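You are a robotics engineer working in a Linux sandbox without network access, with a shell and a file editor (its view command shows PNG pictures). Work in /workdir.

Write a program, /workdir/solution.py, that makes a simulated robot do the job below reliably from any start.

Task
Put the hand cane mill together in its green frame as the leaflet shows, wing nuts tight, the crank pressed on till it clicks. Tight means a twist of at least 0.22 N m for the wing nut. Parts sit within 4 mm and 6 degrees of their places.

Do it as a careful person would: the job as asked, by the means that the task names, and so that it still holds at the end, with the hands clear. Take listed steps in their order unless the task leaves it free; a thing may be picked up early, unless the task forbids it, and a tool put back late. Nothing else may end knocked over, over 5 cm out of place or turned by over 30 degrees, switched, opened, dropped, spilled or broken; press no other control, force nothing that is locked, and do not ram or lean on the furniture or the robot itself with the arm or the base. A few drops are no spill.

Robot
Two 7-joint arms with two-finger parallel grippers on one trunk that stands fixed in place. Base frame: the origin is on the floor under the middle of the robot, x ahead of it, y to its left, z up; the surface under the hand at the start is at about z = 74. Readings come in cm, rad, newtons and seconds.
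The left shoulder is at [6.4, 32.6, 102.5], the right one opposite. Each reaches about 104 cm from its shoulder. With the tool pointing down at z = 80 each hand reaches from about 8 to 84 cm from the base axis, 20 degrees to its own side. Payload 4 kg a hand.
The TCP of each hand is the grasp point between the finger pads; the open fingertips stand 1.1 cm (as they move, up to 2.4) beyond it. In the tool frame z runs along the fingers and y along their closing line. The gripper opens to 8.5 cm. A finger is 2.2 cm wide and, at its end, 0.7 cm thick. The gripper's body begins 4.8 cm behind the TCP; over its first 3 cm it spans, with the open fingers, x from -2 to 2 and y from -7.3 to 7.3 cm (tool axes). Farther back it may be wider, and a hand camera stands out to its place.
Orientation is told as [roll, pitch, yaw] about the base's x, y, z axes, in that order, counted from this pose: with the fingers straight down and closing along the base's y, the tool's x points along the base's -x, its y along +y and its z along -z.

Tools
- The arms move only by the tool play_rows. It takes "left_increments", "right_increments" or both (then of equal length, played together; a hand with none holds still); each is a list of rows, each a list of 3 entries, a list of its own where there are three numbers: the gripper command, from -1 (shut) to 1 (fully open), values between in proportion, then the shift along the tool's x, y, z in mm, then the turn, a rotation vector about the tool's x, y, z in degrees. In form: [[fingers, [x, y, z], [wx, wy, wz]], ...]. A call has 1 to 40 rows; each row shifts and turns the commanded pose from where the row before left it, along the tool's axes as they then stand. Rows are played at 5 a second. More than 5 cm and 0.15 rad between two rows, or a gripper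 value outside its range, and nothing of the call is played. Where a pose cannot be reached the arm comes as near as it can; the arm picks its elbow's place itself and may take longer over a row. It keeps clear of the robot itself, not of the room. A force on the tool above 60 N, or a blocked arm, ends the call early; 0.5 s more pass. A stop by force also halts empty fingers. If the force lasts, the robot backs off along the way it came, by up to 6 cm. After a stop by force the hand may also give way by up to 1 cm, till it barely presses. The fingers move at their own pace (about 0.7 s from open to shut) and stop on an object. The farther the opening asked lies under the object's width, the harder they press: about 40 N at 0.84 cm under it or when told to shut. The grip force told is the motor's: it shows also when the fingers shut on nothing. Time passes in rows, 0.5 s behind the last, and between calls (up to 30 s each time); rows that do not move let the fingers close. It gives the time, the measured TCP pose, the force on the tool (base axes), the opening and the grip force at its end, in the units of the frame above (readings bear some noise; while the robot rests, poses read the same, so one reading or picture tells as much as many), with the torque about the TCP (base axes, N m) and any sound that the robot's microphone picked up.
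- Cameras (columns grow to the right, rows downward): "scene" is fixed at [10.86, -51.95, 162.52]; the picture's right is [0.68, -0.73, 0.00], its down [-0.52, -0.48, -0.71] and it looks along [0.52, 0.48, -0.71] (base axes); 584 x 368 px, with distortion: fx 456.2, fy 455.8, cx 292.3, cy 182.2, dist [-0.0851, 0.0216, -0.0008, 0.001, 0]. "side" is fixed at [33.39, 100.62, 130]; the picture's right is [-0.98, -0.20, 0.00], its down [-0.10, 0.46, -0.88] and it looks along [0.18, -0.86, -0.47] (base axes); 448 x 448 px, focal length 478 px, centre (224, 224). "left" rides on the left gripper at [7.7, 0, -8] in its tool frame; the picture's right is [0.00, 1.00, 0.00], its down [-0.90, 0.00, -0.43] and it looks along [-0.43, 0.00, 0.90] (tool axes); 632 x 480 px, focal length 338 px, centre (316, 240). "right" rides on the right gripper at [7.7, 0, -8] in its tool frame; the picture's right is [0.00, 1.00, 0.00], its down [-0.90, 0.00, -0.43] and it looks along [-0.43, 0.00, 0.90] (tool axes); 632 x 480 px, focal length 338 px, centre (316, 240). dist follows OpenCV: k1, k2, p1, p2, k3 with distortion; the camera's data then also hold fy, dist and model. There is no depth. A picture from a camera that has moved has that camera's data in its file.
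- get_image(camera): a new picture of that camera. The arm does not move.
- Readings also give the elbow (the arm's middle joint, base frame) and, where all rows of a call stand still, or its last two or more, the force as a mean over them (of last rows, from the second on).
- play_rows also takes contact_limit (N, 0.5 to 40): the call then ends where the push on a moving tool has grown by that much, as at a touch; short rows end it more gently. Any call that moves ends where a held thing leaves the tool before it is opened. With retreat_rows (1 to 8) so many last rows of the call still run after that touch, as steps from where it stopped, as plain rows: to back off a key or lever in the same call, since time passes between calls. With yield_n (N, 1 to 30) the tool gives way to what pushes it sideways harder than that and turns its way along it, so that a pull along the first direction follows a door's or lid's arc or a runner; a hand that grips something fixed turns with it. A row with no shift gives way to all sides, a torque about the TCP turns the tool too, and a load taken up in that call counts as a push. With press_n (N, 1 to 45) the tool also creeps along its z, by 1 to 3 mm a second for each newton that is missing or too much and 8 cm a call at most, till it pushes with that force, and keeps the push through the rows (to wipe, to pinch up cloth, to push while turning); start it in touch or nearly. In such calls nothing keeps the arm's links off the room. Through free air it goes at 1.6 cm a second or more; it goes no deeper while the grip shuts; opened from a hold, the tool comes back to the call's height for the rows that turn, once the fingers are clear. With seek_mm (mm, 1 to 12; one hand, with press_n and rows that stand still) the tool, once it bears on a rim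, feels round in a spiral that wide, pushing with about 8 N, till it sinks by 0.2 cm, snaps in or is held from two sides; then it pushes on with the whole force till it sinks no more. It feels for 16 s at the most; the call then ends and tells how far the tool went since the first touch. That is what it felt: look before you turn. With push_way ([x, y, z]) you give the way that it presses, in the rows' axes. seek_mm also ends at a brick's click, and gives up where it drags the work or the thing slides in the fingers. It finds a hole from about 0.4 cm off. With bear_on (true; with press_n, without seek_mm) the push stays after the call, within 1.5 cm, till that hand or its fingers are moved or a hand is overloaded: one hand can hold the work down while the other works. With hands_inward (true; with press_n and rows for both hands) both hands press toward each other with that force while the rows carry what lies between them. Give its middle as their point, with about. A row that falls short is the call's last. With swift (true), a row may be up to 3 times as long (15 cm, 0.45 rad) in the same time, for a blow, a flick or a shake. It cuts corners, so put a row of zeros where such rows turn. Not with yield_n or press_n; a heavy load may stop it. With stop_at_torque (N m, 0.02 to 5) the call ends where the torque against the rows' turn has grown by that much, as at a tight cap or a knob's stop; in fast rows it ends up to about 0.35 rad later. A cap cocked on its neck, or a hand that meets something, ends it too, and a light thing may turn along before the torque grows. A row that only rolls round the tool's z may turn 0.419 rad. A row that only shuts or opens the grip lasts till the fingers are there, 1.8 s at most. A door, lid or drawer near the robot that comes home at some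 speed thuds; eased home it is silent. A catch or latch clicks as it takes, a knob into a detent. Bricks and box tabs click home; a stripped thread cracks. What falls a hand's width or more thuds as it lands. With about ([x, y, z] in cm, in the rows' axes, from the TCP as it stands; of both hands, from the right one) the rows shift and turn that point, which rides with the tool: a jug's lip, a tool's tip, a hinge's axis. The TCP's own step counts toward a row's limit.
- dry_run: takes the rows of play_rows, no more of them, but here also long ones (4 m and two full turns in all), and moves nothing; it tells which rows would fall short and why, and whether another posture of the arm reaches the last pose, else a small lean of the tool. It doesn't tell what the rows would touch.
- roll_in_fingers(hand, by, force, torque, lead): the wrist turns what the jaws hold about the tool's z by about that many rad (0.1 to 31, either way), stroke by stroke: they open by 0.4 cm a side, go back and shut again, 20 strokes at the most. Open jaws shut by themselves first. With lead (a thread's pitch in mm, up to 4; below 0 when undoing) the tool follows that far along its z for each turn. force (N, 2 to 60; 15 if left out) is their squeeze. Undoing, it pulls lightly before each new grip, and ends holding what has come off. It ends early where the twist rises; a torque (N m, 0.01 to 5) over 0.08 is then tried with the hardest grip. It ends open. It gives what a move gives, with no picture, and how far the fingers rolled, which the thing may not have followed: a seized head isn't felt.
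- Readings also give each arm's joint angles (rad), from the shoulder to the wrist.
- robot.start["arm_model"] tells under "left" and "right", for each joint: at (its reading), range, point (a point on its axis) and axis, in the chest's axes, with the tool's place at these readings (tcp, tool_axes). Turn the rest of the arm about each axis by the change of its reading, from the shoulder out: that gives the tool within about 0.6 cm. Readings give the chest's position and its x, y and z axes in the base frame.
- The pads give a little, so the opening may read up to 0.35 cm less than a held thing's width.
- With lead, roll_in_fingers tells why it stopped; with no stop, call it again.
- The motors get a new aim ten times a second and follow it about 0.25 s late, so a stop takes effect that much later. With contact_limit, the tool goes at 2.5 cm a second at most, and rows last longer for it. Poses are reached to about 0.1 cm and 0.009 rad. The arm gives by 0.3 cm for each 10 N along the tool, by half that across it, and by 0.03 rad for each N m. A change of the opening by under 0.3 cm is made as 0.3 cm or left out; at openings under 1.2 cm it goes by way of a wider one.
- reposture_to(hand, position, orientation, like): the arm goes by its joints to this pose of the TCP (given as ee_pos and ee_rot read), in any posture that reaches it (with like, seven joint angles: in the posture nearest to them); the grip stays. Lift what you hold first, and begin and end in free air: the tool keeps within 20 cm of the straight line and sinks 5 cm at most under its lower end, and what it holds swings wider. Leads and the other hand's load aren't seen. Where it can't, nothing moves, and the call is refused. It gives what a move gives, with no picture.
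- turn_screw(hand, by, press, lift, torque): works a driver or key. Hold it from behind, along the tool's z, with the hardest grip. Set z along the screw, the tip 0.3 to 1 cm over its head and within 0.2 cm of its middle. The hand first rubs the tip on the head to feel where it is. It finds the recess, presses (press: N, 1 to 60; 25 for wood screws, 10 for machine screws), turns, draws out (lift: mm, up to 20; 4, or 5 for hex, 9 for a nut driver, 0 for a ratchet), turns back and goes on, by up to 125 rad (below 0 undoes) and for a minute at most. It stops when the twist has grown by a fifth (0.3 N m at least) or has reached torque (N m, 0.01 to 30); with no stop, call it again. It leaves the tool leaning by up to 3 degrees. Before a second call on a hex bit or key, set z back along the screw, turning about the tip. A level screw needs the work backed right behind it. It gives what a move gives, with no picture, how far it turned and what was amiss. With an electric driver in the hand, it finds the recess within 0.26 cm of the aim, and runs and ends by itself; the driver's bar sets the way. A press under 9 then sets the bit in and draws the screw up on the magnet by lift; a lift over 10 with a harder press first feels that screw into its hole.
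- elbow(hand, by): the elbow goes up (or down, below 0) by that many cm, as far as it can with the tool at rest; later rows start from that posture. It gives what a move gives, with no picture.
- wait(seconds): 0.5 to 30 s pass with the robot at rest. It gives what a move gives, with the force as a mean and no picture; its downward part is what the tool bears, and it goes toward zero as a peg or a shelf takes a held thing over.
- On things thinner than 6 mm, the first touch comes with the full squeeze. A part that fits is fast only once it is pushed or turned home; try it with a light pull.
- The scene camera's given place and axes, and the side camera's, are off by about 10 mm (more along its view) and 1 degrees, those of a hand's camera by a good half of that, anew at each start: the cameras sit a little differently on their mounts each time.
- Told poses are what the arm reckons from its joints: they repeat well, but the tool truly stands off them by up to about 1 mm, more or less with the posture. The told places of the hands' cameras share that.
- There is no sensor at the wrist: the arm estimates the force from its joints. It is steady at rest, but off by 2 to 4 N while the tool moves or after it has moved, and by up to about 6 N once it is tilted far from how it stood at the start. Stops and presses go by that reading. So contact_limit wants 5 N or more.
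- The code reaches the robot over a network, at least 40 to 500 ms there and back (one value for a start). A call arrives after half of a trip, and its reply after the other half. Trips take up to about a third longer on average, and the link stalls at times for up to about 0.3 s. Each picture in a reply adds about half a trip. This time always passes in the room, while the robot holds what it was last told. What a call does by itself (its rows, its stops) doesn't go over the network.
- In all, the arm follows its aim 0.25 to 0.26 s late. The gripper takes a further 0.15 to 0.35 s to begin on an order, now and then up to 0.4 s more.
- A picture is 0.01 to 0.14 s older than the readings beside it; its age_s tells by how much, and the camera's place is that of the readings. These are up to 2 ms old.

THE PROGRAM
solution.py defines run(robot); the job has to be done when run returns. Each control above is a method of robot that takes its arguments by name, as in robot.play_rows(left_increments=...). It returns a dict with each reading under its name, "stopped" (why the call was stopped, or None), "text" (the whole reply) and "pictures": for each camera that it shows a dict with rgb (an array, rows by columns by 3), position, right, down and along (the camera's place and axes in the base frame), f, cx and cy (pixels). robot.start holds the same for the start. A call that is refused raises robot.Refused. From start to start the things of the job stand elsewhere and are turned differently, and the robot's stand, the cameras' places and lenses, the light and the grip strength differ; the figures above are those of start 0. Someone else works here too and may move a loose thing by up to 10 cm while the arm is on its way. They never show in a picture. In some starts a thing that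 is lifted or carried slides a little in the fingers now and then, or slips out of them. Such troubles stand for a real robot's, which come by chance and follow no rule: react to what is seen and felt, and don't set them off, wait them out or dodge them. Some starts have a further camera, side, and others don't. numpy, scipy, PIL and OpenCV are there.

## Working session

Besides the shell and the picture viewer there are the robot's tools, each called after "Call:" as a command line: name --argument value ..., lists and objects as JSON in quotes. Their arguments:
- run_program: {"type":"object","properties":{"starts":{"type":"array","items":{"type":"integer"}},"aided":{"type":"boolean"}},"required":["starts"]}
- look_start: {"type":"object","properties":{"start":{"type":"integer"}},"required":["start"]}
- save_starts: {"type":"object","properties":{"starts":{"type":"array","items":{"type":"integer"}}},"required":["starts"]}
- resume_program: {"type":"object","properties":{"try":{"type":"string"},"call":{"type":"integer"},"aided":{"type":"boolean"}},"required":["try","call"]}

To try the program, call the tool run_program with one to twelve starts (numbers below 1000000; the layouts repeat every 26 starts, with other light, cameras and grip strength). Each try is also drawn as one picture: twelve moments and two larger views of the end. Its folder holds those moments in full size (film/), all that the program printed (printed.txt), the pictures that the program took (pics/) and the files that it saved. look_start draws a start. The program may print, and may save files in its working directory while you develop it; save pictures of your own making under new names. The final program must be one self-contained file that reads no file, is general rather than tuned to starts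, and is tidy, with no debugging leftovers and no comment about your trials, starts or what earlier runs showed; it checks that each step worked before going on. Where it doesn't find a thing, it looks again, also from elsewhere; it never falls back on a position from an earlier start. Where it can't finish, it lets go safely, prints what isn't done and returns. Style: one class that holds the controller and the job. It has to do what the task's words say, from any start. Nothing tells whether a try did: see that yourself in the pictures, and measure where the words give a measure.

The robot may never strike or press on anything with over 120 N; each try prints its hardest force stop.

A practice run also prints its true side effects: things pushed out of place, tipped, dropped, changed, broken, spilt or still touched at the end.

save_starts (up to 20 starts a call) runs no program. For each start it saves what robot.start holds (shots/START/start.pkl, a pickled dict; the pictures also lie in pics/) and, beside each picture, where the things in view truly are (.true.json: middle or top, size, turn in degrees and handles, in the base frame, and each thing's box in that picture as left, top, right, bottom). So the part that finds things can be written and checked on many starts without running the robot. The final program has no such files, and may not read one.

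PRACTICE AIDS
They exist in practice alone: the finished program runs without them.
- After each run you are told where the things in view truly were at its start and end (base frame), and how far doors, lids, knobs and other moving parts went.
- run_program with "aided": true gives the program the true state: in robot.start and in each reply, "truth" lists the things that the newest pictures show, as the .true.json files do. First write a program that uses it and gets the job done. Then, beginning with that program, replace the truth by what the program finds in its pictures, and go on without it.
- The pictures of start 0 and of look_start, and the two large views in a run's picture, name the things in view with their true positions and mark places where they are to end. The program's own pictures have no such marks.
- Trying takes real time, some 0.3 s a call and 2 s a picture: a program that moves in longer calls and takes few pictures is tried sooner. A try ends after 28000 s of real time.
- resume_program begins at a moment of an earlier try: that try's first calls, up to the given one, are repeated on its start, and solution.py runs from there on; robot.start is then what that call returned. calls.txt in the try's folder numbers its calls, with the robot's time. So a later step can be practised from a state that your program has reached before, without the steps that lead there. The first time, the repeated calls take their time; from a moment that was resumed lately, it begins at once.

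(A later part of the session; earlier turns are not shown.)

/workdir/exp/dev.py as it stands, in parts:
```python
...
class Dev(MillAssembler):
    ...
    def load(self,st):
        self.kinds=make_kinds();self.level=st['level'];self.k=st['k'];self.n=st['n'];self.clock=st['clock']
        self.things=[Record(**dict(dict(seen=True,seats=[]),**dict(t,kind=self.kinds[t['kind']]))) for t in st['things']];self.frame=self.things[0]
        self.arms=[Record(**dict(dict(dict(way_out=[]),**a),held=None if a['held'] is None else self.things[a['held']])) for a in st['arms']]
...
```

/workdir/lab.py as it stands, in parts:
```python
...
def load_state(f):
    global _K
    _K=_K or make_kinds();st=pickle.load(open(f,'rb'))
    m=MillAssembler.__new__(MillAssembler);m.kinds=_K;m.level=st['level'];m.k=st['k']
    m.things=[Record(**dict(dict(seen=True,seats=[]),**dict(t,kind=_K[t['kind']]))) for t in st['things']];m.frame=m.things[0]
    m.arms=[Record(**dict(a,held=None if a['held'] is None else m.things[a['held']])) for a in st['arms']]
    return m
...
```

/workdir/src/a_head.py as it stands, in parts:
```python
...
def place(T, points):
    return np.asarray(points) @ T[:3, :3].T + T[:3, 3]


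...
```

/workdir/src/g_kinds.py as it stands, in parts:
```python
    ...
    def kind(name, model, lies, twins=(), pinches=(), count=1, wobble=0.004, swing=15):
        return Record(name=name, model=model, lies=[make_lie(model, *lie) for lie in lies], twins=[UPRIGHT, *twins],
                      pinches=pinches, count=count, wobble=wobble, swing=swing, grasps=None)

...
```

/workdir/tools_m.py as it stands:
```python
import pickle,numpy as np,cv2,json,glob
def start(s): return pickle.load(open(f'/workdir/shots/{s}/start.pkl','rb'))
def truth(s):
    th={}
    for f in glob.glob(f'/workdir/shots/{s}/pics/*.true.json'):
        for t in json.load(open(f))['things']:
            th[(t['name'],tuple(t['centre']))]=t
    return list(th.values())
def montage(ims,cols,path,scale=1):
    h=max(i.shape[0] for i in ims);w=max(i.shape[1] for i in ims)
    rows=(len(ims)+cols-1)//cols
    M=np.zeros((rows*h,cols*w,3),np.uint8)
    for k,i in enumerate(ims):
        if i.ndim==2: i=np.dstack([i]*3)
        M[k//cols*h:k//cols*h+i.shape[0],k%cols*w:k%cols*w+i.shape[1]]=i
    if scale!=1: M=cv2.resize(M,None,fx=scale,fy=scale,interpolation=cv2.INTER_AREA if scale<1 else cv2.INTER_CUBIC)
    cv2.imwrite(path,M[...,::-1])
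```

View /workdir/runs/034_start33/film.png

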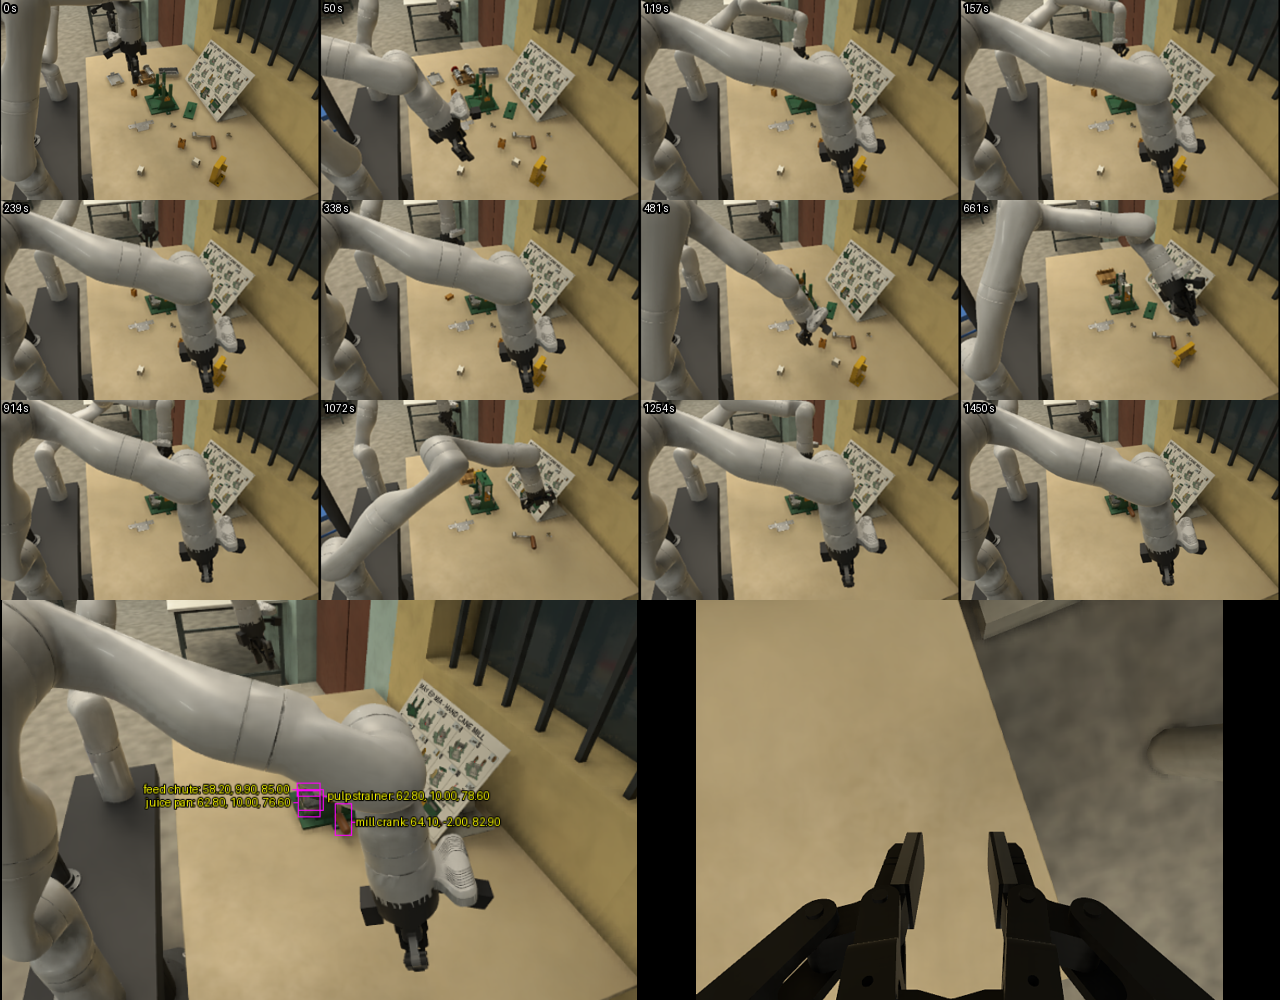

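```bash
cd /workdir; grep -E "roller" runs/034_start33/log.txt | cut -c1-170 | head -40; sed -n '/^295 /,/^312 /p' runs/034_start33/log.txt | cut -c1-200; ls runs/034_start33/pics | grep png | tr '\n' ' ' | cut -c1-1500
```

```text
42 t73  survey long roller q0.66 [55.31 36.65 77.56]
42 t73  survey short roller q0.68 [63.37 38.71 77.56]
42 t73  survey roller rest q0.72 [59.26 37.56 75.89]
42 t73 SURVEY [('frame', [62.8, 10.6]), ('leaflet', [95.2, 8.3]), ('long roller', [55.3, 36.7]), ('short roller', [63.4, 38.7]), ('roller rest', [59.3, 37.6]), ('juice pa
126 t229 PLAN short roller left  w4.4 cost3.2 legs1 lean0@96 cam95 -> lean0@172 cam90 [64.   10.02 82.4 ] cpu0.6
130 t240  place short roller True q0.76 L909 [63.37 38.72 77.57] d [-0.    0.01  0.01] [0.05 0.   0.25]
132 t244  place short roller True q0.71 L1302 [63.42 38.73 77.58] d [0.05 0.   0.01] [0.02 0.   0.02]
138 t252  grip short roller q0.62 L1628 d [ 0.01  0.05 -0.02] [-0.   -0.01 -0.17] w 4.37
138 t252 PLAN short roller left held w4.4 cost3.0 legs1 lean0@39 cam95 -> lean0@172 cam90 [64.   10.02 82.4 ] cpu0.1
142 t258 FIND short roller
152 t274  find short roller 3 q0.70 [63.84 38.7  77.59] [0. 0. 1.] []
152 t274 PLAN short roller left  w4.4 cost3.9 legs1 lean15@-86 cam94 -> lean21@-46 cam86 [64.   10.02 82.4 ] cpu1.3
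155 t279  place short roller True q0.63 L1095 [63.85 38.71 77.61] d [0.01 0.02 0.01] [ 0.01  0.   -0.1 ]
157 t282  place short roller True q0.59 L1479 [63.87 38.71 77.63] d [ 0.02 -0.01  0.02] [-0.04  0.    0.04]
163 t291  grip short roller q0.51 L2100 d [0.01 0.03 0.01] [-0.02  0.04 -0.08] w 4.33
163 t291 PLAN short roller left held w4.4 cost3.4 legs1 lean15@-86 cam94 -> lean21@-46 cam86 [64.   10.02 82.4 ] cpu0.1
166 t296  grip short roller q0.53 L2100 d [ 0.  0. -0.] [-0.    0.   -0.01] w 4.33
168 t301  grip short roller q0.50 L1595 d [-0.  0. -0.] [-0.    0.01 -0.01] w 4.33
170 t302  grip short roller q0.49 L1580 d [-0.  0. -0.] [-0.    0.   -0.01] w 4.33
172 t304  grip short roller q0.51 L1586 d [-0.  0. -0.] [-0.   -0.   -0.01] w 4.33
174 t307  grip short roller q0.51 L1512 d [-0.  0. -0.] [-0.01  0.   -0.02] w 4.33
177 t311 SITS short roller True q0.51 L977 [ 0.01 -0.03  0.03] [0.19 0.   0.16]
295 t523 PLAN long roller left  w4.4 cost3.0 legs1 lean0@103 cam95 -> lean0@172 cam90 [64.01 10.02 87.08] cpu0.2
300 t533  place long roller True q0.78 L1008 [56.81 36.79 77.53] d [ 1.52  0.01 -0.03] [-0.02 -0.02 -1.  ]
300 t533 PLAN long roller left  w4.4 cost3.0 legs1 lean0@74 cam94 -> lean0@172 cam90 [64.01 10.02 87.08] cpu0.1
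303 t534  place long roller True q0.78 L1108 [56.82 36.76 77.55] d [ 0.   -0.03  0.02] [0.03 0.   0.01]
305 t538  place long roller True q0.80 L1439 [56.86 36.77 77.57] d [0.04 0.01 0.02] [0.05 0.   0.02]
311 t547  grip long roller q0.68 L1609 d [ 0.02  0.04 -0.03] [ 0.01 -0.16  0.27] w 4.33
311 t547 PLAN long roller left held w4.4 cost2.8 legs1 lean0@136 cam94 -> lean0@172 cam90 [64.01 10.02 87.08] cpu0.1
314 t552  grip long roller q0.71 L1609 d [ 0.  0. -0.] [ 0.   -0.01  0.02] w 4.33
316 t554  grip long roller q0.71 L1539 d [ 0.  0. -0.] [ 0.   -0.01 -0.  ] w 4.33
318 t555  grip long roller q0.73 L1577 d [-0.  0. -0.] [ 0.   -0.01 -0.  ] w 4.33
320 t558  grip long roller q0.66 L1361 d [ 0.  0. -0.] [-0.   -0.01 -0.01] w 4.33
323 t561 SITS long roller True q0.77 L1316 [ 0.01  0.09 -0.  ] [0.11 0.01 0.11]
295 t523  drift q0.77 L2790 [ 0.03  0.01 -0.04] [-0.12 -0.16 -0.03]
295 t523 SITS tall block True q0.67 L329 [ 0.03  0.02 -0.01] [-0.05  0.05 -0.02]
295 t523 STATE step 5
295 t523 PLAN long roller left  w4.4 cost3.0 legs1 lean0@103 cam95 -> lean0@172 cam90 [64.01 10.02 87.08] cpu0.2
297 t529  route right True [ 56.   -52.   101.99] err [0.33 0.43] cpu0.0 6s [-0.51  0.4  -0.21  1.49  0.1   1.01 -0.05]
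299 t533  route left True [55.19 37.98 87.78] err [0.07 0.18] cpu0.0 4s [-0.21  0.61 -0.16  1.59  0.12  0.95 -1.66]
300 t533  place long roller True q0.78 L1008 [56.81 36.79 77.53] d [ 1.52  0.01 -0.03] [-0.02 -0.02 -1.  ]
300 t533 STATE step 5
300 t533 PLAN long roller left  w4.4 cost3.0 legs1 lean0@74 cam94 -> lean0@172 cam90 [64.01 10.02 87.08] cpu0.1
302 t534  route left True [56.72 38.12 87.75] err [0.02 0.16] cpu0.0 2s [-0.2   0.65 -0.16  1.52  0.12  0.98 -1.64]
303 t534  place long roller True q0.78 L1108 [56.82 36.76 77.55] d [ 0.   -0.03  0.02] [0.03 0.   0.01]
304 t538   rows 11 {'contact_limit': 7} [56.76, 38.03, 82.6] F [1.2, -2.5, 0.5] T 0.14 w 5.56 
305 t538  place long roller True q0.80 L1439 [56.86 36.77 77.57] d [0.04 0.01 0.02] [0.05 0.   0.02]
306 t541   rows 7 {'contact_limit': 7} [56.79, 38.15, 79.38] F [0.9, 0.0, 0.9] T 0.11 w 5.56 
307 t542   rows 3 {'contact_limit': 7} [56.74, 38.06, 78.79] F [-0.2, 0.1, 0.0] T 0.0 w 5.56 
310 t547   rows 7 {'contact_limit': 25} [58.2, 38.05, 80.84] F [0.5, 0.1, -6.7] T -0.04 w 4.33 
311 t547  grip long roller q0.68 L1609 d [ 0.02  0.04 -0.03] [ 0.01 -0.16  0.27] w 4.33
311 t547 STATE step 5
311 t547 PLAN long roller left held w4.4 cost2.8 legs1 lean0@136 cam94 -> lean0@172 cam90 [64.01 10.02 87.08] cpu0.1
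313 t552  route left True [64.   10.8  93.77] err [0.1  0.32] cpu0.1 5s [ 0.3   0.85 -0.17  0.92  0.13  1.38 -2.  ]
314 t552  grip long roller q0.71 L1609 d [ 0.  0. -0.] [ 0.   -0.01  0.02] w 4.33
314 t552  drift q0.86 L1497 [-0.04  0.01  0.04] [ 0.12  0.03 -0.06]
314 t552  off seat [ 0.02 -0.06  5.43] [-0.1 -0.1 -0.2]
315 t554   rows 6 {'contact_limit': 8} [63.98, 10.88, 90.87] F [0.5, -0.7, -4.7] T 0.16 w 4.33 
316 t554  grip long roller q0.71 L1539 d [ 0.  0. -0.] [ 0.   -0.01 -0.  ] w 4.33
316 t554  drift q0.82 L2283 [-0.03 -0.    0.08] [ 0.09 -0.04 -0.05]
316 t554  off seat [0.01 0.07 2.58] [-0.09 -0.   -0.22]
318 t555  grip long roller q0.73 L1577 d [-0.  0. -0.] [ 0.   -0.01 -0.  ] w 4.33
318 t555  drift q0.80 L2231 [-0.04  0.    0.07] [ 0.08 -0.02 -0.07]
318 t555  off seat [-0.01 -0.03  2.59] [0.01 0.23 0.17]
319 t558   rows 10 {'contact_limit': 8} [64.03, 10.88, 88.39] F [0.9, 1.2, -1.0] T 0.04 w 4.33 
320 t558  grip long roller q0.66 L1361 d [ 0.  0. -0.] [-0.   -0.01 -0.01] w 4.33
320 t558  drift q0.83 L2666 [-0.03 -0.02  0.06] [ 0.1   0.   -0.04]
320 t558  off seat [0.03 0.09 0.09] [-0.07  0.11  0.17]
323 t561  drift q0.82 L2900 [-0.05  0.02  0.07] [ 0.09 -0.   -0.07]
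323 t561 SITS long roller True q0.77 L1316 [ 0.01  0.09 -0.  ] [0.11 0.01 0.11]
323 t561 STATE step 6
323 t561 PLAN short block right  w2.1 cost5.7 legs1 lean30@-53 cam-53 -> lean30@0 cam-0 [64.02 15.62 88.08] cpu1.1
325 t566  route left True [ 56.    52.   101.99] err [0.13 0.31] cpu0.0 6s [-0.65  0.41 -0.43  1.49  0.22  1.01 -0.16]
327 t569  route right True [ 61.53 -28.41  86.28] err [0.07 0.44] cpu0.0 3s [ 0.73  0.76  0.62  1.66  0.13  0.65 -1.32]
328 t569  place short block True q0.70 L276 [ 64.89 -32.9   75.59] d [-0.02 -0.03  0.  ] [-0.   -0.01  0.23]
329 t572   rows 10 {'contact_limit': 7} [63.05, -30.53, 82.01] F [1.2, 3.2, 0.2] T -0.13 w 3.28 
330 t572  place short block True q0.67 L327 [ 64.9  -32.88  75.6 ] d [ 0.   -0.02  0.01] [-0.11  0.03 -0.06]
331 t575   rows 8 {'contact_limit': 7} [64.15, -31.81, 79.0] F [2.2, 2.3, 1.5] T -0.22 w 3.28 
332 t576   rows 3 {'contact_limit': 7} [64.24, -31.97, 78.54] F [1.5, 3.1, 0.4] T -0.27 w 3.28 
335 t580   rows 5 {'contact_limit': 25} [64.23, -31.98, 80.61] F [1.1, 1.6, 0.1] T -0.22 w 2.08 
336 t580  grip short block q0.68 L260 d [ 0.03 -0.01  0.02] [ 0.03 -0.08 -0.04] w 2.08
336 t580 STATE step 6
336 t580 PLAN short block right held w2.1 cost4.7 legs1 lean30@-53 cam-53 -> lean30@0 cam-0 [64.02 15.62 88.08] cpu0.5
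338 t586  route right True [62.93 15.61 97.39] err [0.07 0.37] cpu0.1 7s [ 0.97  0.89  0.29  0.84  0.17  1.06 -0.88]
339 t586  grip short block q0.60 L260 d [ 0. -0.  0.] [-0. -0. -0.] w 2.08
339 t586  drift q0.73 L1732 [ 0.03 -0.02 -0.05] [ 0.06 -0.11 -0.05]
339 t586  off seat [-0.06  0.03  4.87] [0.25 0.   0.11]
340 t589   rows 5 {'contact_limit': 8} [63.01, 15.53, 95.05] F [1.5, 2.3, 1.5] T -0.09 w 2.08 
341 t589  grip short block q0.61 L259 d [0. 0. 0.] [-0.    0.01  0.  ] w 2.08
341 t589  drift q0.75 L1859 [ 0.03 -0.03 -0.06] [ 0.02 -0.11 -0.03]
341 t589  off seat [ 0.07 -0.04  2.49] [-0.22  0.19  0.04]
343 t590  grip short block q0.61 L259 d [ 0. -0.  0.] [0. 0. 0.] w 2.08
343 t590  drift q0.75 L1864 [ 0.03 -0.04 -0.06] [ 0.01 -0.13 -0.04]
343 t590  off seat [-0.02  0.02  2.56] [-0.19  0.16  0.05]
344 t593   rows 10 {'contact_limit': 8} [62.89, 15.54, 92.44] F [1.2, 0.8, 0.2] T 0.11 w 2.08 
345 t593  grip short block q0.56 L210 d [ 0. -0.  0.] [-0.  0.  0.] w 2.08
345 t593  drift q0.78 L2116 [ 0.02 -0.03 -0.03] [ 0.08 -0.16 -0.07]
345 t593  off seat [ 0.02 -0.03 -0.15] [ 0.06 -0.42  0.06]
348 t596  drift q0.75 L1991 [ 0.01  0.   -0.07] [ 0.06 -0.08  0.01]
348 t596 SITS short block True q0.63 L242 [0.01 0.   0.01] [-0.    0.01  0.03]
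348 t596 STATE step 7
348 t596 PLAN short block right  w2.1 cost4.8 legs1 lean15@-125 cam55 -> lean15@0 cam180 [64.02  4.42 88.07] cpu1.1
350 t601  route right True [ 43.25 -27.79  87.05] err [0.25 0.34] cpu0.0 5s [ 0.24  0.52 -0.04  1.83  0.21  1.01  0.54]
351 t601  place short block True q0.72 L388 [ 41.61 -30.03  75.58] d [0.03 0.04 0.  ] [ 0.01  0.   -0.57]
352 t604   rows 11 {'contact_limit': 7} [42.34, -28.78, 82.3] F [2.6, 1.5, 1.4] T 0.1 w 3.28 
353 t604  place short block True q0.74 L509 [ 41.65 -30.06  75.6 ] d [-0.   -0.05  0.01] [-0.05  0.01  0.01]
354 t607   rows 8 {'contact_limit': 7} [42.03, -29.62, 78.97] F [2.7, 1.4, 0.0] T 0.07 w 3.28 
355 t608   rows 4 {'contact_limit': 7} [41.91, -29.63, 78.37] F [1.2, 2.3, -0.3] T 0.14 w 3.28 
358 t613   rows 5 {'contact_limit': 25} [41.88, -29.65, 80.39] F [1.5, -0.2, -2.3] T -0.18 w 2.08 
359 t613  grip short block q0.70 L575 d [-0.04 -0.01 -0.01] [ 0.08 -0.01 -0.04] w 2.08
359 t613 STATE step 7
359 t613 PLAN short block right held w2.1 cost4.3 legs1 lean15@-127 cam54 -> lean15@0 cam180 [64.02  4.42 88.07] cpu0.5
361 t620  route right True [63.54  4.43 97.25] err [0.12 0.42] cpu0.1 8s [ 0.46  0.87 -0.5   0.87  0.57  1.3   2.27]
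362 t620  grip short block q0.74 L575 d [-0. -0. -0.] [ 0.  0. -0.] w 2.08
362 t620  drift q0.76 L2577 [ 0.   -0.03  0.  ] [-0.17 -0.04 -0.01]
362 t620  off seat [-0.05  0.13  4.78] [ 0.4  -0.2   0.16]
363 t622   rows 5 {'contact_limit': 8} [63.53, 4.36, 95.08] F [1.5, 0.4, 0.7] T 0.07 w 2.08 
364 t622  grip short block q0.71 L558 d [-0. -0. -0.] [ 0.  0. -0.] w 2.08
364 t622  drift q0.76 L2838 [ 0.03  0.   -0.03] [-0.14  0.05  0.02]
364 t622  off seat [-0.04 -0.03  2.62] [0.03 0.34 0.08]
366 t623  grip short block q0.69 L558 d [-0. -0. -0.] [ 0.  0. -0.] w 2.08
366 t623  drift q0.75 L2844 [ 0.03 -0.01 -0.  ] [-0.16  0.06  0.01]
366 t623  off seat [-0.04  0.02  2.6 ] [-0.34  0.13  0.06]
367 t626   rows 10 {'contact_limit': 8} [63.45, 4.42, 92.39] F [-2.0, -0.1, 1.3] T 0.06 w 2.08 
368 t626  grip short block q0.68 L398 d [-0.  0. -0.] [-0.  0.  0.] w 2.08
368 t626  drift q0.77 L3586 [ 0.05 -0.   -0.02] [-0.12 -0.07  0.02]
368 t626  off seat [-0.08  0.03 -0.06] [0.09 0.22 0.09]
371 t629  drift q0.77 L3066 [ 0.04 -0.03 -0.02] [-0.17  0.05  0.03]
371 t629 SITS short block True q0.62 L302 [0.01 0.01 0.01] [ 0.04 -0.02  0.  ]
371 t629 STATE step 8
371 t629 PLAN gear guard right  w6.2 cost4.6 legs1 lean45@-56 cam-56 -> lean45@90 cam90 [63.99 19.03 79.01] cpu0.8
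374 t641  route right True [ 66.16 -35.07  90.95] err [0.17 0.54] cpu0.1 12s [ 0.8   0.83  0.81  1.63  0.33  0.6  -1.51]
375 t641  place gear guard True q0.78 L779 [ 70.58 -41.77  79.48] d [ 0.02  0.02 -0.01] [ 0.14 -0.02 -0.29]
376 t644   rows 11 {'contact_limit': 7} [68.07, -37.98, 87.41] F [2.0, 1.8, 1.5] T -0.25 w 7.35 
377 t644  place gear guard True q0.82 L957 [ 70.58 -41.74  79.49] d [-0.02 -0.03  0.02] [-0.11  0.04  0.11]
378 t647   rows 8 {'contact_limit': 7} [69.44, -40.05, 85.04] F [0.6, 1.3, -0.8] T -0.12 w 7.35 
379 t648   rows 3 {'contact_limit': 7} [69.69, -40.4, 84.56] F [1.1, 2.5, -0.1] T -0.16 w 7.35 
382 t652   rows 5 {'contact_limit': 25} [69.71, -40.43, 86.59] F [1.6, 1.1, -0.5] T -0.35 w 6.19 
383 t652  grip gear guard q0.84 L987 d [0.02 0.   0.01] [-0.    0.16 -0.14] w 6.19
383 t652 STATE step 8
383 t652 PLAN gear guard right held w6.2 cost3.5 legs1 lean45@-57 cam-57 -> lean45@90 cam90 [63.99 19.03 79.01] cpu0.4
384 t655   rows 11 {} [69.7, -40.3, 107.31] F [0.5, 0.0, -0.6] T 0.02 w 1.36 stopped in row 7 (right hand): the held thing left the tool; the commanded pose is now the measured one
384 t655   extra {'heard': 'thud'}
384 t655 DROPPED gear guard [ 70.62 -41.65  96.7 ]
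386 t659   wait None
387 t660 TROUBLE dropped ['ile "solution.py", line 1568, in advance', 'File "solution.py", line 1436, in insert', 'File "solution.py", line 960, in travel', 'solution.py", line 1679, in follow_route']
388 t662   wait None
389 t665   rows 10 {'contact_limit': 20} [69.66, -40.38, 112.27] F [1.6, 1.0, -0.1] T -0.4 w 0.0 
389 t665 STATE step 8
389 t665 FIND gear guard
391 t668  route right True [ 67.28 -41.23  92.53] err [0.07 0.36] cpu0.0 3s [-0.1   0.56  0.04  1.6  -0.04  0.54  0.04]
395 t673  route right True [ 63.85 -45.3   91.2 ] err [0.01 0.38] cpu0.0 4s [-0.03  0.54  0.3   1.71 -0.43  0.51 -0.76]
398 t679  route right True [ 65.05 -36.39  91.2 ] err [0.09 0.19] cpu0.0 6s [-0.19  0.55 -0.23  1.7   0.36  0.5   0.83]
399 t679  find gear guard 3 q0.84 [ 77.99 -33.82  76.95] [ 1.  0. -0.] []
399 t679 PLAN gear guard right  w4.1 cost14.1 legs3 lean15@17 cam17 -> lean15@-120 cam-120 [ 73.79 -37.24  77.08] cpu0.6
401 t685  route right True [ 80.03 -33.07  87.05] err [0.16 0.13] cpu0.0 6s [-0.09  1.03 -0.14  0.79  0.04  1.08  0.32]
402 t685  place gear guard True q0.87 L1320 [ 78.   -33.85  76.95] d [-0.    0.04  0.01] [ 0.06 -0.01  0.15]
403 t688   rows 11 {'contact_limit': 7} [81.21, -32.71, 82.28] F [-0.3, 0.5, 0.3] T -0.01 w 5.27 
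404 t688  place gear guard True q0.83 L1480 [ 77.99 -33.84  76.96] d [ 0.01 -0.01 -0.01] [ 0.03 -0.    0.07]
405 t691   rows 8 {'contact_limit': 7} [82.12, -32.51, 79.02] F [0.7, 0.5, 1.0] T 0.09 w 5.27 
406 t692   rows 4 {'contact_limit': 7} [82.24, -32.32, 78.29] F [-0.1, 1.1, 0.5] T -0.02 w 5.27 
409 t696   rows 4 {'contact_limit': 25} [82.34, -32.31, 80.28] F [-1.0, 1.1, -2.5] T -0.29 w 4.07 
410 t696  grip gear guard q0.75 L1208 d [-0.04  0.01 -0.04] [ 0.03 -0.07  0.2 ] w 4.07
410 t696 STATE step 8
410 t696 PLAN gear guard right held w4.1 cost13.1 legs3 lean15@18 cam17 -> lean15@-120 cam-120 [ 73.79 -37.24  77.08] cpu0.4
412 t702  route right True [ 68.82 -46.    80.46] err [0.14 0.17] cpu0.0 7s [ 0.07  1.13  0.49  0.83 -0.2   1.34 -1.86]
413 t702  grip gear guard q0.63 L1208 d [-0.  0. -0.] [ 0.01  0.   -0.02] w 4.07
414 t704   rows 4 {'contact_limit': 7} [68.81, -46.04, 79.04] F [0.9, 3.0, -0.6] T -0.01 w 4.07 
415 t706   rows 5 {'contact_limit': 5} [68.85, -46.03, 78.47] F [-0.7, 1.1, 0.4] T 0.12 w 4.07 
417 t708 STATE step 8
417 t708 PLAN gear guard right  w4.1 cost8.9 legs2 lean45@60 cam60 -> lean45@150 cam-30 [ 46.98 -21.03  73.99] cpu0.4
419 t717  route right True [ 64.94 -52.68  84.47] err [0.08 0.42] cpu0.1 9s [-1.    1.17 -0.77  1.13 -0.1   1.06  1.7 ]
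420 t717  place gear guard True q0.83 L921 [ 71.06 -42.05  77.05] d [-0.03 -0.14  0.01] [-0.66  0.07  0.08]
421 t720   rows 10 {'contact_limit': 7} [66.66, -49.61, 80.98] F [0.3, -2.0, -0.6] T 0.19 w 5.27 
< truncated lines 175-381 >
...158   rows 4 {'contact_limit': 7} [60.1, -32.8, 76.48] F [1.7, 0.3, 0.6] T 0.17 w 4.6 
659 t1160   rows 10 {'contact_limit': 5} [60.08, -32.76, 76.18] F [0.2, 1.3, 1.0] T 0.1 w 4.6 stopped in row 7 (right hand): the force on the tool changed by as much as was asked; the commanded pose n
663 t1164   rows 4 {'contact_limit': 25} [60.14, -32.76, 78.23] F [-0.4, -0.1, 0.3] T -0.07 w 3.36 
664 t1164  grip wing nut q0.49 L457 d [-0.02  0.   -0.02] [ 0.01 -0.02 -0.02] w 3.36
664 t1164 STATE step 11
664 t1164 PLAN wing nut right held w3.4 cost10.0 legs2 lean1@180 cam-0 -> lean66@72 cam56 [ 46.84 -18.28  74.47] cpu0.4
666 t1170  route right True [ 46.79 -19.    78.42] err [0.04 0.13] cpu0.1 6s [-1.11  1.56 -1.08  2.12  0.33  0.17  1.47]
667 t1170  grip wing nut q0.54 L457 d [-0. -0. -0.] [ 0. -0. -0.] w 3.36
668 t1172   rows 3 {'contact_limit': 7} [46.79, -19.01, 77.03] F [-0.6, -3.6, 0.1] T 0.11 w 3.36 
669 t1174   rows 5 {'contact_limit': 5} [46.77, -18.99, 76.61] F [0.2, -5.7, 1.9] T 0.24 w 3.36 stopped in row 5 (right hand): the force on the tool changed by as much as was asked; the commanded pose
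671 t1176 STATE step 11
671 t1176 PLAN wing nut left  w0.3 cost3.7 legs1 lean0@0 cam-30 -> lean0@172 cam-0 [62.13  4.42 91.99] cpu0.4
673 t1181  route right True [ 56.   -52.   101.99] err [0.16 0.45] cpu0.0 5s [-0.63  0.42 -0.4   1.48  0.21  1.02 -0.15]
675 t1187  route left True [ 47.   -18.    86.82] err [0.15 0.24] cpu0.0 6s [ 0.74  1.02 -0.44  0.84  0.38  1.34 -0.55]
676 t1187  place wing nut True q0.62 L274 [ 46.81 -18.69  75.04] d [-0.18  0.7   0.  ] [ 0.01 -0.01  0.87]
677 t1190   rows 11 {'contact_limit': 7} [46.85, -18.74, 81.8] F [0.2, -1.7, 0.5] T 0.12 w 1.47 
678 t1190  place wing nut True q0.68 L331 [ 46.77 -18.71  75.04] d [0.03 0.03 0.  ] [-0.04 -0.01  0.15]
679 t1193   rows 8 {'contact_limit': 7} [46.85, -18.7, 78.36] F [0.9, -1.5, -0.3] T -0.02 w 1.47 
680 t1194   rows 3 {'contact_limit': 7} [46.72, -18.76, 77.86] F [1.6, 0.0, 0.2] T -0.02 w 1.47 
682 t1196   rows 4 {'contact_limit': 25} [46.74, -18.76, 79.9] F [-0.5, -0.9, -1.9] T -0.02 w 0.32 
683 t1196  grip wing nut q0.51 L112 d [0.03 0.02 0.15] [-0.17  0.46  0.17] w 0.32
683 t1196 STATE step 11
683 t1196 PLAN wing nut left held w0.3 cost3.5 legs1 lean0@-14 cam-29 -> lean0@172 cam-0 [62.13  4.42 91.99] cpu0.3
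685 t1200  route left True [62.13  4.43 97.67] err [0.22 0.41] cpu0.0 4s [ 0.35  0.89 -0.36  0.74  0.27  1.55 -0.59]
686 t1200  grip wing nut q0.47 L112 d [0. 0. 0.] [-0.  0. -0.] w 0.32
686 t1200  drift q0.81 L1634 [-0.03  0.02  0.14] [ 0.04  0.17 -0.13]
686 t1200  off seat [0.05 0.02 1.38] [-0.28  0.06 -0.09]
687 t1202   rows 1 {'contact_limit': 8} [62.19, 4.42, 97.01] F [0.7, -1.1, -1.1] T 0.0 w 0.32 
688 t1202  grip wing nut q0.50 L112 d [0. 0. 0.] [-0.  0. -0.] w 0.32
688 t1202  drift q0.81 L1620 [-0.06 -0.02  0.13] [ 0.01  0.15 -0.12]
688 t1202  off seat [0.05 0.01 0.95] [ 0.22 -0.06  0.41]
690 t1203  grip wing nut q0.49 L112 d [0. 0. 0.] [-0.  0. -0.] w 0.32
690 t1203  drift q0.83 L1577 [-0.06  0.01  0.16] [ 0.03  0.22 -0.2 ]
690 t1203  off seat [0.06 0.02 0.97] [ 0.19 -0.15 -0.04]
692 t1204  grip wing nut q0.47 L112 d [0. 0. 0.] [-0.  0. -0.] w 0.32
692 t1204  drift q0.81 L1587 [-0.06  0.    0.15] [ 0.03  0.21 -0.14]
692 t1204  off seat [-0.02 -0.03  0.88] [-0.3   0.03 -0.1 ]
693 t1206   rows 5 {'contact_limit': 8} [62.06, 4.42, 95.94] F [0.4, -0.8, 1.3] T -0.06 w 0.32 
694 t1206  grip wing nut q0.51 L112 d [0. 0. 0.] [-0.  0. -0.] w 0.32
694 t1206  drift q0.83 L1618 [-0.05 -0.    0.13] [ 0.02  0.24 -0.13]
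694 t1206  off seat [-0.05  0.01 -0.11] [ 0.2  -0.12 -0.09]
695 t1212   rows 12 {'stop_at_torque': 0.35, 'press_n': 4} [62.14, 4.45, 95.76] F [1.6, -2.6, 2.4] T -0.09 w 0.32 
698 t1217  drift q0.76 L704 [-0.07  0.01  0.1 ] [ 0.01  0.06 -0.01]
698 t1217  nut q0.76 L430 [ 0.   -0.    0.63] vs hand [ 0.04 -0.04  0.23]
701 t1223   rows 15 {'stop_at_torque': 0.35} [62.08, 4.38, 95.63] F [-2.8, 0.2, -1.0] T 0.05 w 0.32 
704 t1228  drift q0.74 L702 [-0.04  0.01  0.1 ] [ 0.02  0.04 -0.  ]
704 t1228  nut q0.74 L425 [ 0.01 -0.    0.58] vs hand [-0.04  0.06  0.03]
707 t1235   rows 15 {'stop_at_torque': 0.35} [62.06, 4.37, 95.58] F [-0.3, -3.7, 0.3] T -0.14 w 0.32 
710 t1240  drift q0.74 L719 [-0.03 -0.01  0.09] [ 0.    0.03 -0.02]
710 t1240  nut q0.76 L423 [ 0.01 -0.    0.53] vs hand [-0.09 -0.01 -0.04]
713 t1246   rows 15 {'stop_at_torque': 0.35} [62.08, 4.36, 95.49] F [-1.2, -3.6, -1.3] T -0.04 w 0.32 
716 t1251  drift q0.75 L705 [-0.03  0.    0.1 ] [ 0.02  0.02 -0.  ]
716 t1251  nut q0.75 L425 [ 0.01 -0.01  0.48] vs hand [0.01 0.05 0.02]
719 t1258   rows 15 {'stop_at_torque': 0.35} [62.01, 4.3, 95.47] F [-2.5, -2.0, -0.8] T 0.05 w 0.32 
722 t1262  drift q0.74 L704 [-0.04 -0.01  0.1 ] [0.01 0.04 0.02]
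722 t1262  nut q0.74 L426 [ 0.01 -0.    0.45] vs hand [-0.06  0.03  0.04]
725 t1270   rows 15 {'stop_at_torque': 0.35} [62.07, 4.37, 95.42] F [0.5, -3.1, 0.7] T 0.07 w 0.32 
728 t1275  drift q0.74 L716 [-0.03  0.01  0.09] [-0.    0.02 -0.02]
728 t1275  nut q0.74 L424 [0.01 0.   0.41] vs hand [-0.    0.02  0.01]
731 t1282   rows 15 {'stop_at_torque': 0.35} [62.05, 4.32, 95.38] F [-3.4, -3.2, -0.2] T -0.09 w 0.32 
734 t1287  drift q0.73 L714 [-0.02  0.01  0.1 ] [ 0.02  0.04 -0.  ]
734 t1287  nut q0.72 L424 [ 0.01 -0.    0.34] vs hand [-0.01  0.01 -0.03]
737 t1293   rows 15 {'stop_at_torque': 0.35} [62.05, 4.36, 95.33] F [-1.8, -2.1, -0.1] T 0.05 w 0.32 
740 t1298  drift q0.74 L707 [-0.01  0.02  0.09] [-0.    0.03 -0.03]
740 t1298  nut q0.73 L424 [0.01 0.   0.33] vs hand [-0.02  0.03  0.01]
743 t1305   rows 15 {'stop_at_torque': 0.35} [62.02, 4.32, 95.26] F [-2.6, -3.8, 0.0] T 0.0 w 0.32 
746 t1310  drift q0.75 L717 [-0.03  0.01  0.1 ] [ 0.    0.02 -0.01]
746 t1310  nut q0.71 L426 [ 0.01 -0.    0.25] vs hand [-0.04 -0.05  0.08]
749 t1317   rows 15 {'stop_at_torque': 0.35} [62.11, 4.35, 95.32] F [-2.0, 0.0, 1.1] T -0.01 w 0.32 
752 t1322  drift q0.75 L739 [-0.03  0.01  0.09] [ 0.01  0.02 -0.02]
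752 t1322  nut q0.71 L423 [0.01 0.   0.21] vs hand [-0.07  0.08 -0.07]
755 t1328   rows 15 {'stop_at_torque': 0.35} [62.05, 4.34, 95.24] F [-2.6, -3.1, 0.4] T 0.09 w 0.32 
758 t1334  drift q0.74 L747 [-0.03 -0.    0.09] [ 0.01  0.   -0.02]
758 t1334  nut q0.71 L405 [ 0.01 -0.01  0.13] vs hand [-0.1  -0.04 -0.  ]
761 t1341   rows 15 {'stop_at_torque': 0.35} [62.07, 4.33, 95.15] F [-1.5, -2.4, 0.3] T -0.06 w 0.32 
764 t1346  drift q0.73 L754 [-0.05 -0.    0.07] [ 0.04 -0.01 -0.06]
764 t1346  nut q0.72 L398 [0.01 0.   0.1 ] vs hand [-0.02 -0.02 -0.07]
767 t1351   rows 15 {'stop_at_torque': 0.35} [62.1, 4.38, 95.19] F [1.6, -0.4, -0.2] T -0.18 w 0.32 stopped in row 9 (left hand): the torque grew by the amount asked; the commanded pose is now the mea
768 t1352   rows 1 {} [62.1, 4.38, 95.19] F [0.7, -2.0, 0.1] T 0.35 w 0.36 
769 t1353   rows 1 {} [62.1, 4.38, 95.19] F [-0.5, -0.9, 0.5] T 0.43 w 0.36 
770 t1354   rows 1 {} [62.1, 4.38, 95.19] F [0.3, -0.6, 0.1] T 0.45 w 0.36 
771 t1354   rows 1 {} [62.1, 4.38, 95.19] F [0.3, -0.8, 0.0] T 0.54 w 0.36 
771 t1354  tighten True 0.54 -0.009230769230769228 0.36
773 t1356  drift q0.81 L1866 [-0.05 -0.03  0.06] [ 0.12 -0.13 -0.01]
773 t1356  nut q0.71 L403 [-0.02 -0.02  0.09] vs hand [-0.03  0.    0.  ]
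775 t1357  drift q0.79 L1693 [-0.04 -0.03  0.1 ] [ 0.06 -0.11 -0.01]
775 t1357 SITS wing nut True q0.64 L309 [-0.03 -0.    0.01] [ 0.01  0.01 -0.01]
775 t1357 STATE step 12
775 t1357 PLAN feed chute left  w5.9 cost3.4 legs1 lean0@-74 cam-88 -> lean0@172 cam180 [58.22 10.03 83.91] cpu1.1
777 t1362  route left True [48.04 -5.99 85.32] err [0.15 0.22] cpu0.0 5s [ 0.54  0.84 -0.41  1.28  0.34  1.08  0.56]
778 t1362  place feed chute True q0.87 L1327 [47.97 -4.65 74.99] d [0.06 0.05 0.  ] [ 0.09 -0.22  0.07]
779 t1365   rows 10 {'contact_limit': 7} [48.13, -5.99, 80.27] F [-0.4, 0.2, -0.2] T -0.04 w 7.08 
780 t1365  place feed chute True q0.86 L1437 [47.95 -4.63 75.  ] d [0.02 0.01 0.01] [-0.02 -0.02 -0.08]
781 t1368   rows 8 {'contact_limit': 7} [47.99, -5.99, 76.94] F [0.4, -1.2, -0.4] T -0.04 w 7.08 
782 t1369   rows 4 {'contact_limit': 7} [47.97, -5.99, 76.35] F [0.4, -0.9, -0.7] T -0.09 w 7.08 
785 t1373   rows 4 {'contact_limit': 25} [48.0, -5.95, 78.3] F [-0.1, 0.6, -2.4] T -0.07 w 6.01 
786 t1373  grip feed chute q0.70 L1193 d [0.05 0.04 1.28] [-0.24 -1.94  0.11] w 6.01
786 t1373 STATE step 12
786 t1373 PLAN feed chute left held w5.9 cost2.9 legs1 lean0@-25 cam-89 -> lean2@-173 cam-180 [58.22 10.03 83.91] cpu0.2
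788 t1379  route left True [54.11 10.   91.53] err [0.11 0.3 ] cpu0.1 6s [ 0.01  0.83 -0.86  1.31  0.58  1.3   2.27]
789 t1379  grip feed chute q0.70 L1193 d [-0.  0. -0.] [-0.01 -0.   -0.  ] w 6.01
789 t1379  drift q0.81 L1240 [ 0.01 -0.02  0.01] [-0.04 -0.   -0.05]
789 t1379  off seat [-3.03 -0.05  3.98] [0.2  0.19 0.3 ]
790 t1381   rows 8 {'contact_limit': 8} [57.18, 9.98, 89.48] F [-0.1, -1.5, -1.1] T -0.08 w 6.01 
791 t1381  grip feed chute q0.65 L1193 d [-0.01  0.   -0.  ] [-0.01 -0.03 -0.01] w 6.01
791 t1381  drift q0.78 L1697 [-0.01 -0.01  0.03] [-0.04 -0.07 -0.01]
791 t1381  off seat [0.08 0.   1.96] [ 0.2   0.17 -0.2 ]
793 t1382  grip feed chute q0.65 L1193 d [-0.  0. -0.] [-0.  0. -0.] w 6.01
793 t1382  drift q0.78 L1705 [-0.02 -0.01  0.05] [-0.02 -0.07 -0.05]
793 t1382  off seat [0.01 0.05 1.9 ] [ 0.02 -0.3  -0.2 ]
794 t1385   rows 8 {'contact_limit': 8} [57.15, 9.93, 87.78] F [-0.6, -0.1, 5.3] T -0.05 w 6.01 
795 t1385  grip feed chute q0.67 L1199 d [-0.  0. -0.] [-0.   -0.02 -0.01] w 6.01
795 t1385  drift q0.80 L1775 [-0.01 -0.    0.05] [-0.03 -0.05 -0.03]
795 t1385  off seat [ 0.09 -0.06  0.26] [-0.12 -0.27 -0.03]
798 t1388  drift q0.77 L1642 [-0.03 -0.02  0.06] [-0.06 -0.08 -0.01]
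798 t1388 SITS feed chute True q0.74 L1374 [ 0.06 -0.05  0.05] [-0.07 -0.02  0.12]
798 t1388 STATE step 13
798 t1388 PLAN crank right  w2.4 cost5.2 legs1 lean15@70 cam-110 -> lean21@46 cam-86 [64.01  2.12 87.07] cpu0.7
801 t1399  route left True [ 56.    52.   101.99] err [0.21 0.22] cpu0.1 11s [-0.43  0.38 -0.09  1.51  0.03  0.99 -0.01]
803 t1403  route right True [ 70.   -20.23  85.55] err [0.04 0.21] cpu0.0 4s [ 0.05  0.9  -0.08  1.1  -0.2   1.03 -1.92]
804 t1403  place crank True q0.80 L910 [ 73.6  -22.85  75.09] d [ 0.05  0.01 -0.01] [-0.04  0.04  0.03]
805 t1406   rows 11 {'contact_limit': 7} [70.4, -18.97, 80.63] F [-0.2, -1.4, -0.1] T 0.18 w 3.63 
806 t1406  place crank True q0.84 L1214 [ 73.6  -22.83  75.09] d [-0.01  0.01 -0.  ] [-0.03  0.03  0.05]
807 t1409   rows 7 {'contact_limit': 7} [70.76, -18.15, 77.43] F [-0.7, -0.8, 0.3] T 0.33 w 3.63 
808 t1410   rows 4 {'contact_limit': 7} [70.79, -18.12, 76.91] F [1.1, -1.3, -0.6] T 0.29 w 3.63 
809 t1412   rows 11 {'contact_limit': 5} [70.8, -18.08, 76.49] F [-0.8, -0.7, 0.2] T 0.1 w 3.63 stopped in row 8 (right hand): the force on the tool changed by as much as was asked; the commanded pose
813 t1417   rows 5 {'contact_limit': 25} [70.78, -18.04, 78.57] F [-0.4, -2.2, -1.1] T 0.04 w 2.35 
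814 t1417  grip crank q0.83 L1136 d [ 0.04 -0.02  0.02] [-0.04 -0.01  0.13] w 2.35
814 t1417 STATE step 13
814 t1417 PLAN crank right held w2.4 cost4.3 legs1 lean15@71 cam-110 -> lean21@46 cam-86 [64.01  2.12 87.07] cpu0.2
816 t1420  route right True [63.61 -3.57 88.51] err [0.05 0.39] cpu0.0 2s [ 0.36  0.72 -0.08  1.41 -0.13  0.67 -1.86]
817 t1420  grip crank q0.87 L1136 d [0. 0. 0.] [-0.   -0.    0.01] w 2.35
817 t1420  drift q0.80 L1199 [ 0.09  0.07 -0.14] [ 0.08  0.02 -0.01]
817 t1420  off seat [-0.11 -4.98  0.04] [-0.33 -0.12 -0.18]
818 t1422   rows 7 {'contact_limit': 8} [63.65, -0.47, 88.36] F [-1.2, -1.7, 0.2] T -0.17 w 2.35 
819 t1422  grip crank q0.84 L1137 d [ 0.  0. -0.] [0.01 0.   0.  ] w 2.35
819 t1422  drift q0.81 L1687 [ 0.09  0.08 -0.12] [-0.04  0.03  0.01]
819 t1422  off seat [-0.01 -1.96 -0.05] [ 0.28 -0.02 -0.17]
821 t1423  grip crank q0.82 L1137 d [ 0.  0. -0.] [ 0. -0.  0.] w 2.35
821 t1423  drift q0.80 L1704 [ 0.08  0.04 -0.11] [-0.06  0.03  0.  ]
821 t1423  off seat [ 0.03 -1.86 -0.05] [ 0.29 -0.05 -0.19]
823 t1424  grip crank q0.83 L1137 d [ 0. -0. -0.] [ 0.01  0.   -0.  ] w 2.35
823 t1424  drift q0.80 L1667 [ 0.07  0.07 -0.11] [-0.04  0.03  0.02]
823 t1424  off seat [-0.02 -1.97  0.03] [-0.28 -0.21  0.32]
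824 t1427   rows 8 {'contact_limit': 8} [63.68, 1.52, 88.45] F [0.1, -4.7, 0.2] T 0.17 w 2.35 
825 t1427  grip crank q0.81 L1137 d [-0.  0.  0.] [-0.01 -0.01  0.01] w 2.35
825 t1427  drift q0.77 L1985 [ 0.09  0.07 -0.12] [-0.08  0.02  0.03]
825 t1427  off seat [0.02 0.02 0.04] [-0.06  0.2  -0.12]
826 t1430   rows 10 {'press_n': 28, 'push_way': [-0.9664088834360003, -0.001732239081524656, 0.25700363686871663]} [63.75, 1.77, 88.44] F [-9.3, -27.7, 6.0] T 0.25 w 2.35 
827 t1432   rows 10 {'press_n': 35, 'push_way': [-0.9735482125986115, 0.005178253622700947, 0.22842299235293098]} [63.76, 1.86, 88.45] F [-13.8, -35.5, 7.2] T 0.38 w 2.35 
827 t1432   extra {'heard': 'snap'}
828 t1435   rows 10 {'press_n': 2, 'push_way': [-0.9767737064562603, 0.0006314034364207496, 0.2142725547180497]} [63.69, 1.72, 88.42] F [0.1, -3.4, 0.7] T -0.02 w 2.35 
832 t1444   wait None
833 t1444  drift q0.66 L1883 [ 0.06  0.08 -0.14] [-0.05 -0.12  0.04]
833 t1444 SITS crank True q0.75 L819 [0.07 0.07 0.07] [  0.63 104.33   0.01]
833 t1444 STATE step 14
835 t1449  route right True [ 56.   -52.   101.99] err [0.33 0.28] cpu0.0 5s [-0.57  0.41 -0.3   1.49  0.14  1.   -0.1 ]
837 t1450  route left True [ 56.    52.   101.99] err [0.07 0.22] cpu0.0 1s [-0.43  0.38 -0.08  1.5   0.03  0.99 -0.01]
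000_left.png 000_right.png 000_scene.png 000_side.png 005_left.png 008_left.png 012_left.png 015_left.png 019_left.png 022_left.png 026_left.png 027_right.png 033_right.png 037_right.png 040_right.png 044_right.png 047_right.png 051_right.png 059_left.png 062_left.png 068_left.png 077_left.png 080_left.png 084_left.png 088_left.png 090_left.png 096_left.png 099_left.png 102_left.png 104_left.png 106_left.png 108_left.png 111_left.png 115_left.png 117_left.png 122_left.png 126_left.png 129_left.png 131_left.png 133_left.png 136_left.png 138_left.png 140_left.png 142_left.png 144_left.png 147_left.png 152_left.png 154_left.png 161_left.png 169_left.png 173_left.png 176_left.png 179_left.png 182_left.png 188_left.png 191_left.png 194_left.png 196_left.png 198_left.png 200_left.png 203_left.png 207_left.png 209_left.png 215_left.png 224_left.png 227_left.png 230_left.png 234_left.png 236_left.png 242_left.png 245_left.png 253_left.png 255_left.png 262_left.png 265_left.png 267_left.png 269_left.png 271_left.png 273_left.png 277_left.png 285_right.png 287_right.png 293_right.png 299_right.png 303_right.png 306_right.png 309_right.png 311_right.png 317_right.png 321_right.png 323_right.png 325_right.png 327_right.png 330_right.png 335_left.png 339_left.png 341_left.png 347_left.png 350_left.png 352_left.png 354_left.png 356_left.png 359_left.png 365_right.png 367_right.png 373_right.png 376_right.png 378_right.png 380_right.png 383_right.png 386_right.png 389_right.png 391_right.pn
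```

```bash
cd /workdir; grep -E "DROPP|FIND|find |tumbled|TROUBLE|ROUGH|PLAN" runs/034_start28/log.txt | cut -c1-170 | sed -n 9,24p; cat > tmp/s2.py <<'E'
from lab import *
import os
def top(m,f,c,r=16):
    im=np.full((640,640,3),255,np.uint8)
    for t in m.things:
        for s in t.kind.model.solids:
            p=place(t.pose,s);q=np.c_[320-(p[:,1]-c[1])*320/r,320-(p[:,0]-c[0])*320/r].astype(np.int32)
            cv2.polylines(im,[cv2.convexHull(q)],True,(0,0,0))
    return im
m=load_state('runs/034_start36/s0406.pkl')
ims=[top(m,0,(78,-32))]
f=sorted(glob.glob('runs/034_start36/v041*_find.pkl'))[-1];ims.append(cv2.resize(pickle.load(open(f,'rb'))['rgb'],None,fx=1.33,fy=1.33))
f=sorted(glob.glob('runs/034_start28/v01[89]*_find.pkl'))[-1];ims.append(cv2.resize(pickle.load(open(f,'rb'))['rgb'],None,fx=1.33,fy=1.33))
montage(ims,3,'tmp/a.png',.7)
E
python -c "exec(open('tmp/s2.py').read())"
```

```text
93 t181 PLAN pulp strainer left  w0.1 cost3.3 legs1 lean0@138 cam-69 -> lean0@20 cam-90 [62.84 -4.9  77.08] cpu0.7
103 t199 PLAN pulp strainer left held w0.1 cost3.2 legs1 lean0@173 cam-69 -> lean0@20 cam-90 [62.84 -4.9  77.08] cpu0.2
124 t224 PLAN short roller left  w4.4 cost4.0 legs1 lean0@100 cam100 -> lean30@0 cam90 [64.02 -4.9  82.43] cpu1.6
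136 t247 PLAN short roller left held w4.4 cost3.8 legs1 lean1@102 cam100 -> lean30@0 cam90 [64.02 -4.9  82.43] cpu0.1
148 t265 PLAN tall block right  w2.1 cost4.3 legs1 lean15@117 cam117 -> lean15@0 cam0 [64.01  0.7  82.43] cpu2.0
161 t290 PLAN tall block right held w2.1 cost4.0 legs1 lean15@119 cam118 -> lean15@0 cam0 [64.01  0.7  82.43] cpu0.4
162 t292 DROPPED tall block [ 37.08 -16.57  92.91]
165 t296 TROUBLE dropped ['ile "solution.py", line 1568, in advance', 'File "solution.py", line 1436, in insert', 'File "solution.py", line 960, in travel', 'solution.py"
167 t301 FIND tall block
177 t316  find tall block 3 q0.19 [63.91  0.78 84.77] [0. 0. 1.] []
177 t316  tumbled q0.31 [ 21.98 -19.1   75.98] [-0.86  0.51 -0.03] cpu44
186 t359  find tall block 3 q0.24 [ 61.06 -13.84  75.07] [0. 1. 0.] []
186 t359  tumbled q0.35 [57.06 -8.26 77.7 ] [-0.41  0.54 -0.73] cpu41
198 t409  find tall block 3 q0.39 [64.32  1.53 84.72] [-0. -0.  1.] []
198 t409  tumbled q0.49 [59.53 -4.24 77.87] [-0.47  0.88 -0.09] cpu37
209 t455  find tall block 3 q0.33 [ 70.68 -37.6   75.52] [-1. -0. -0.] []
```

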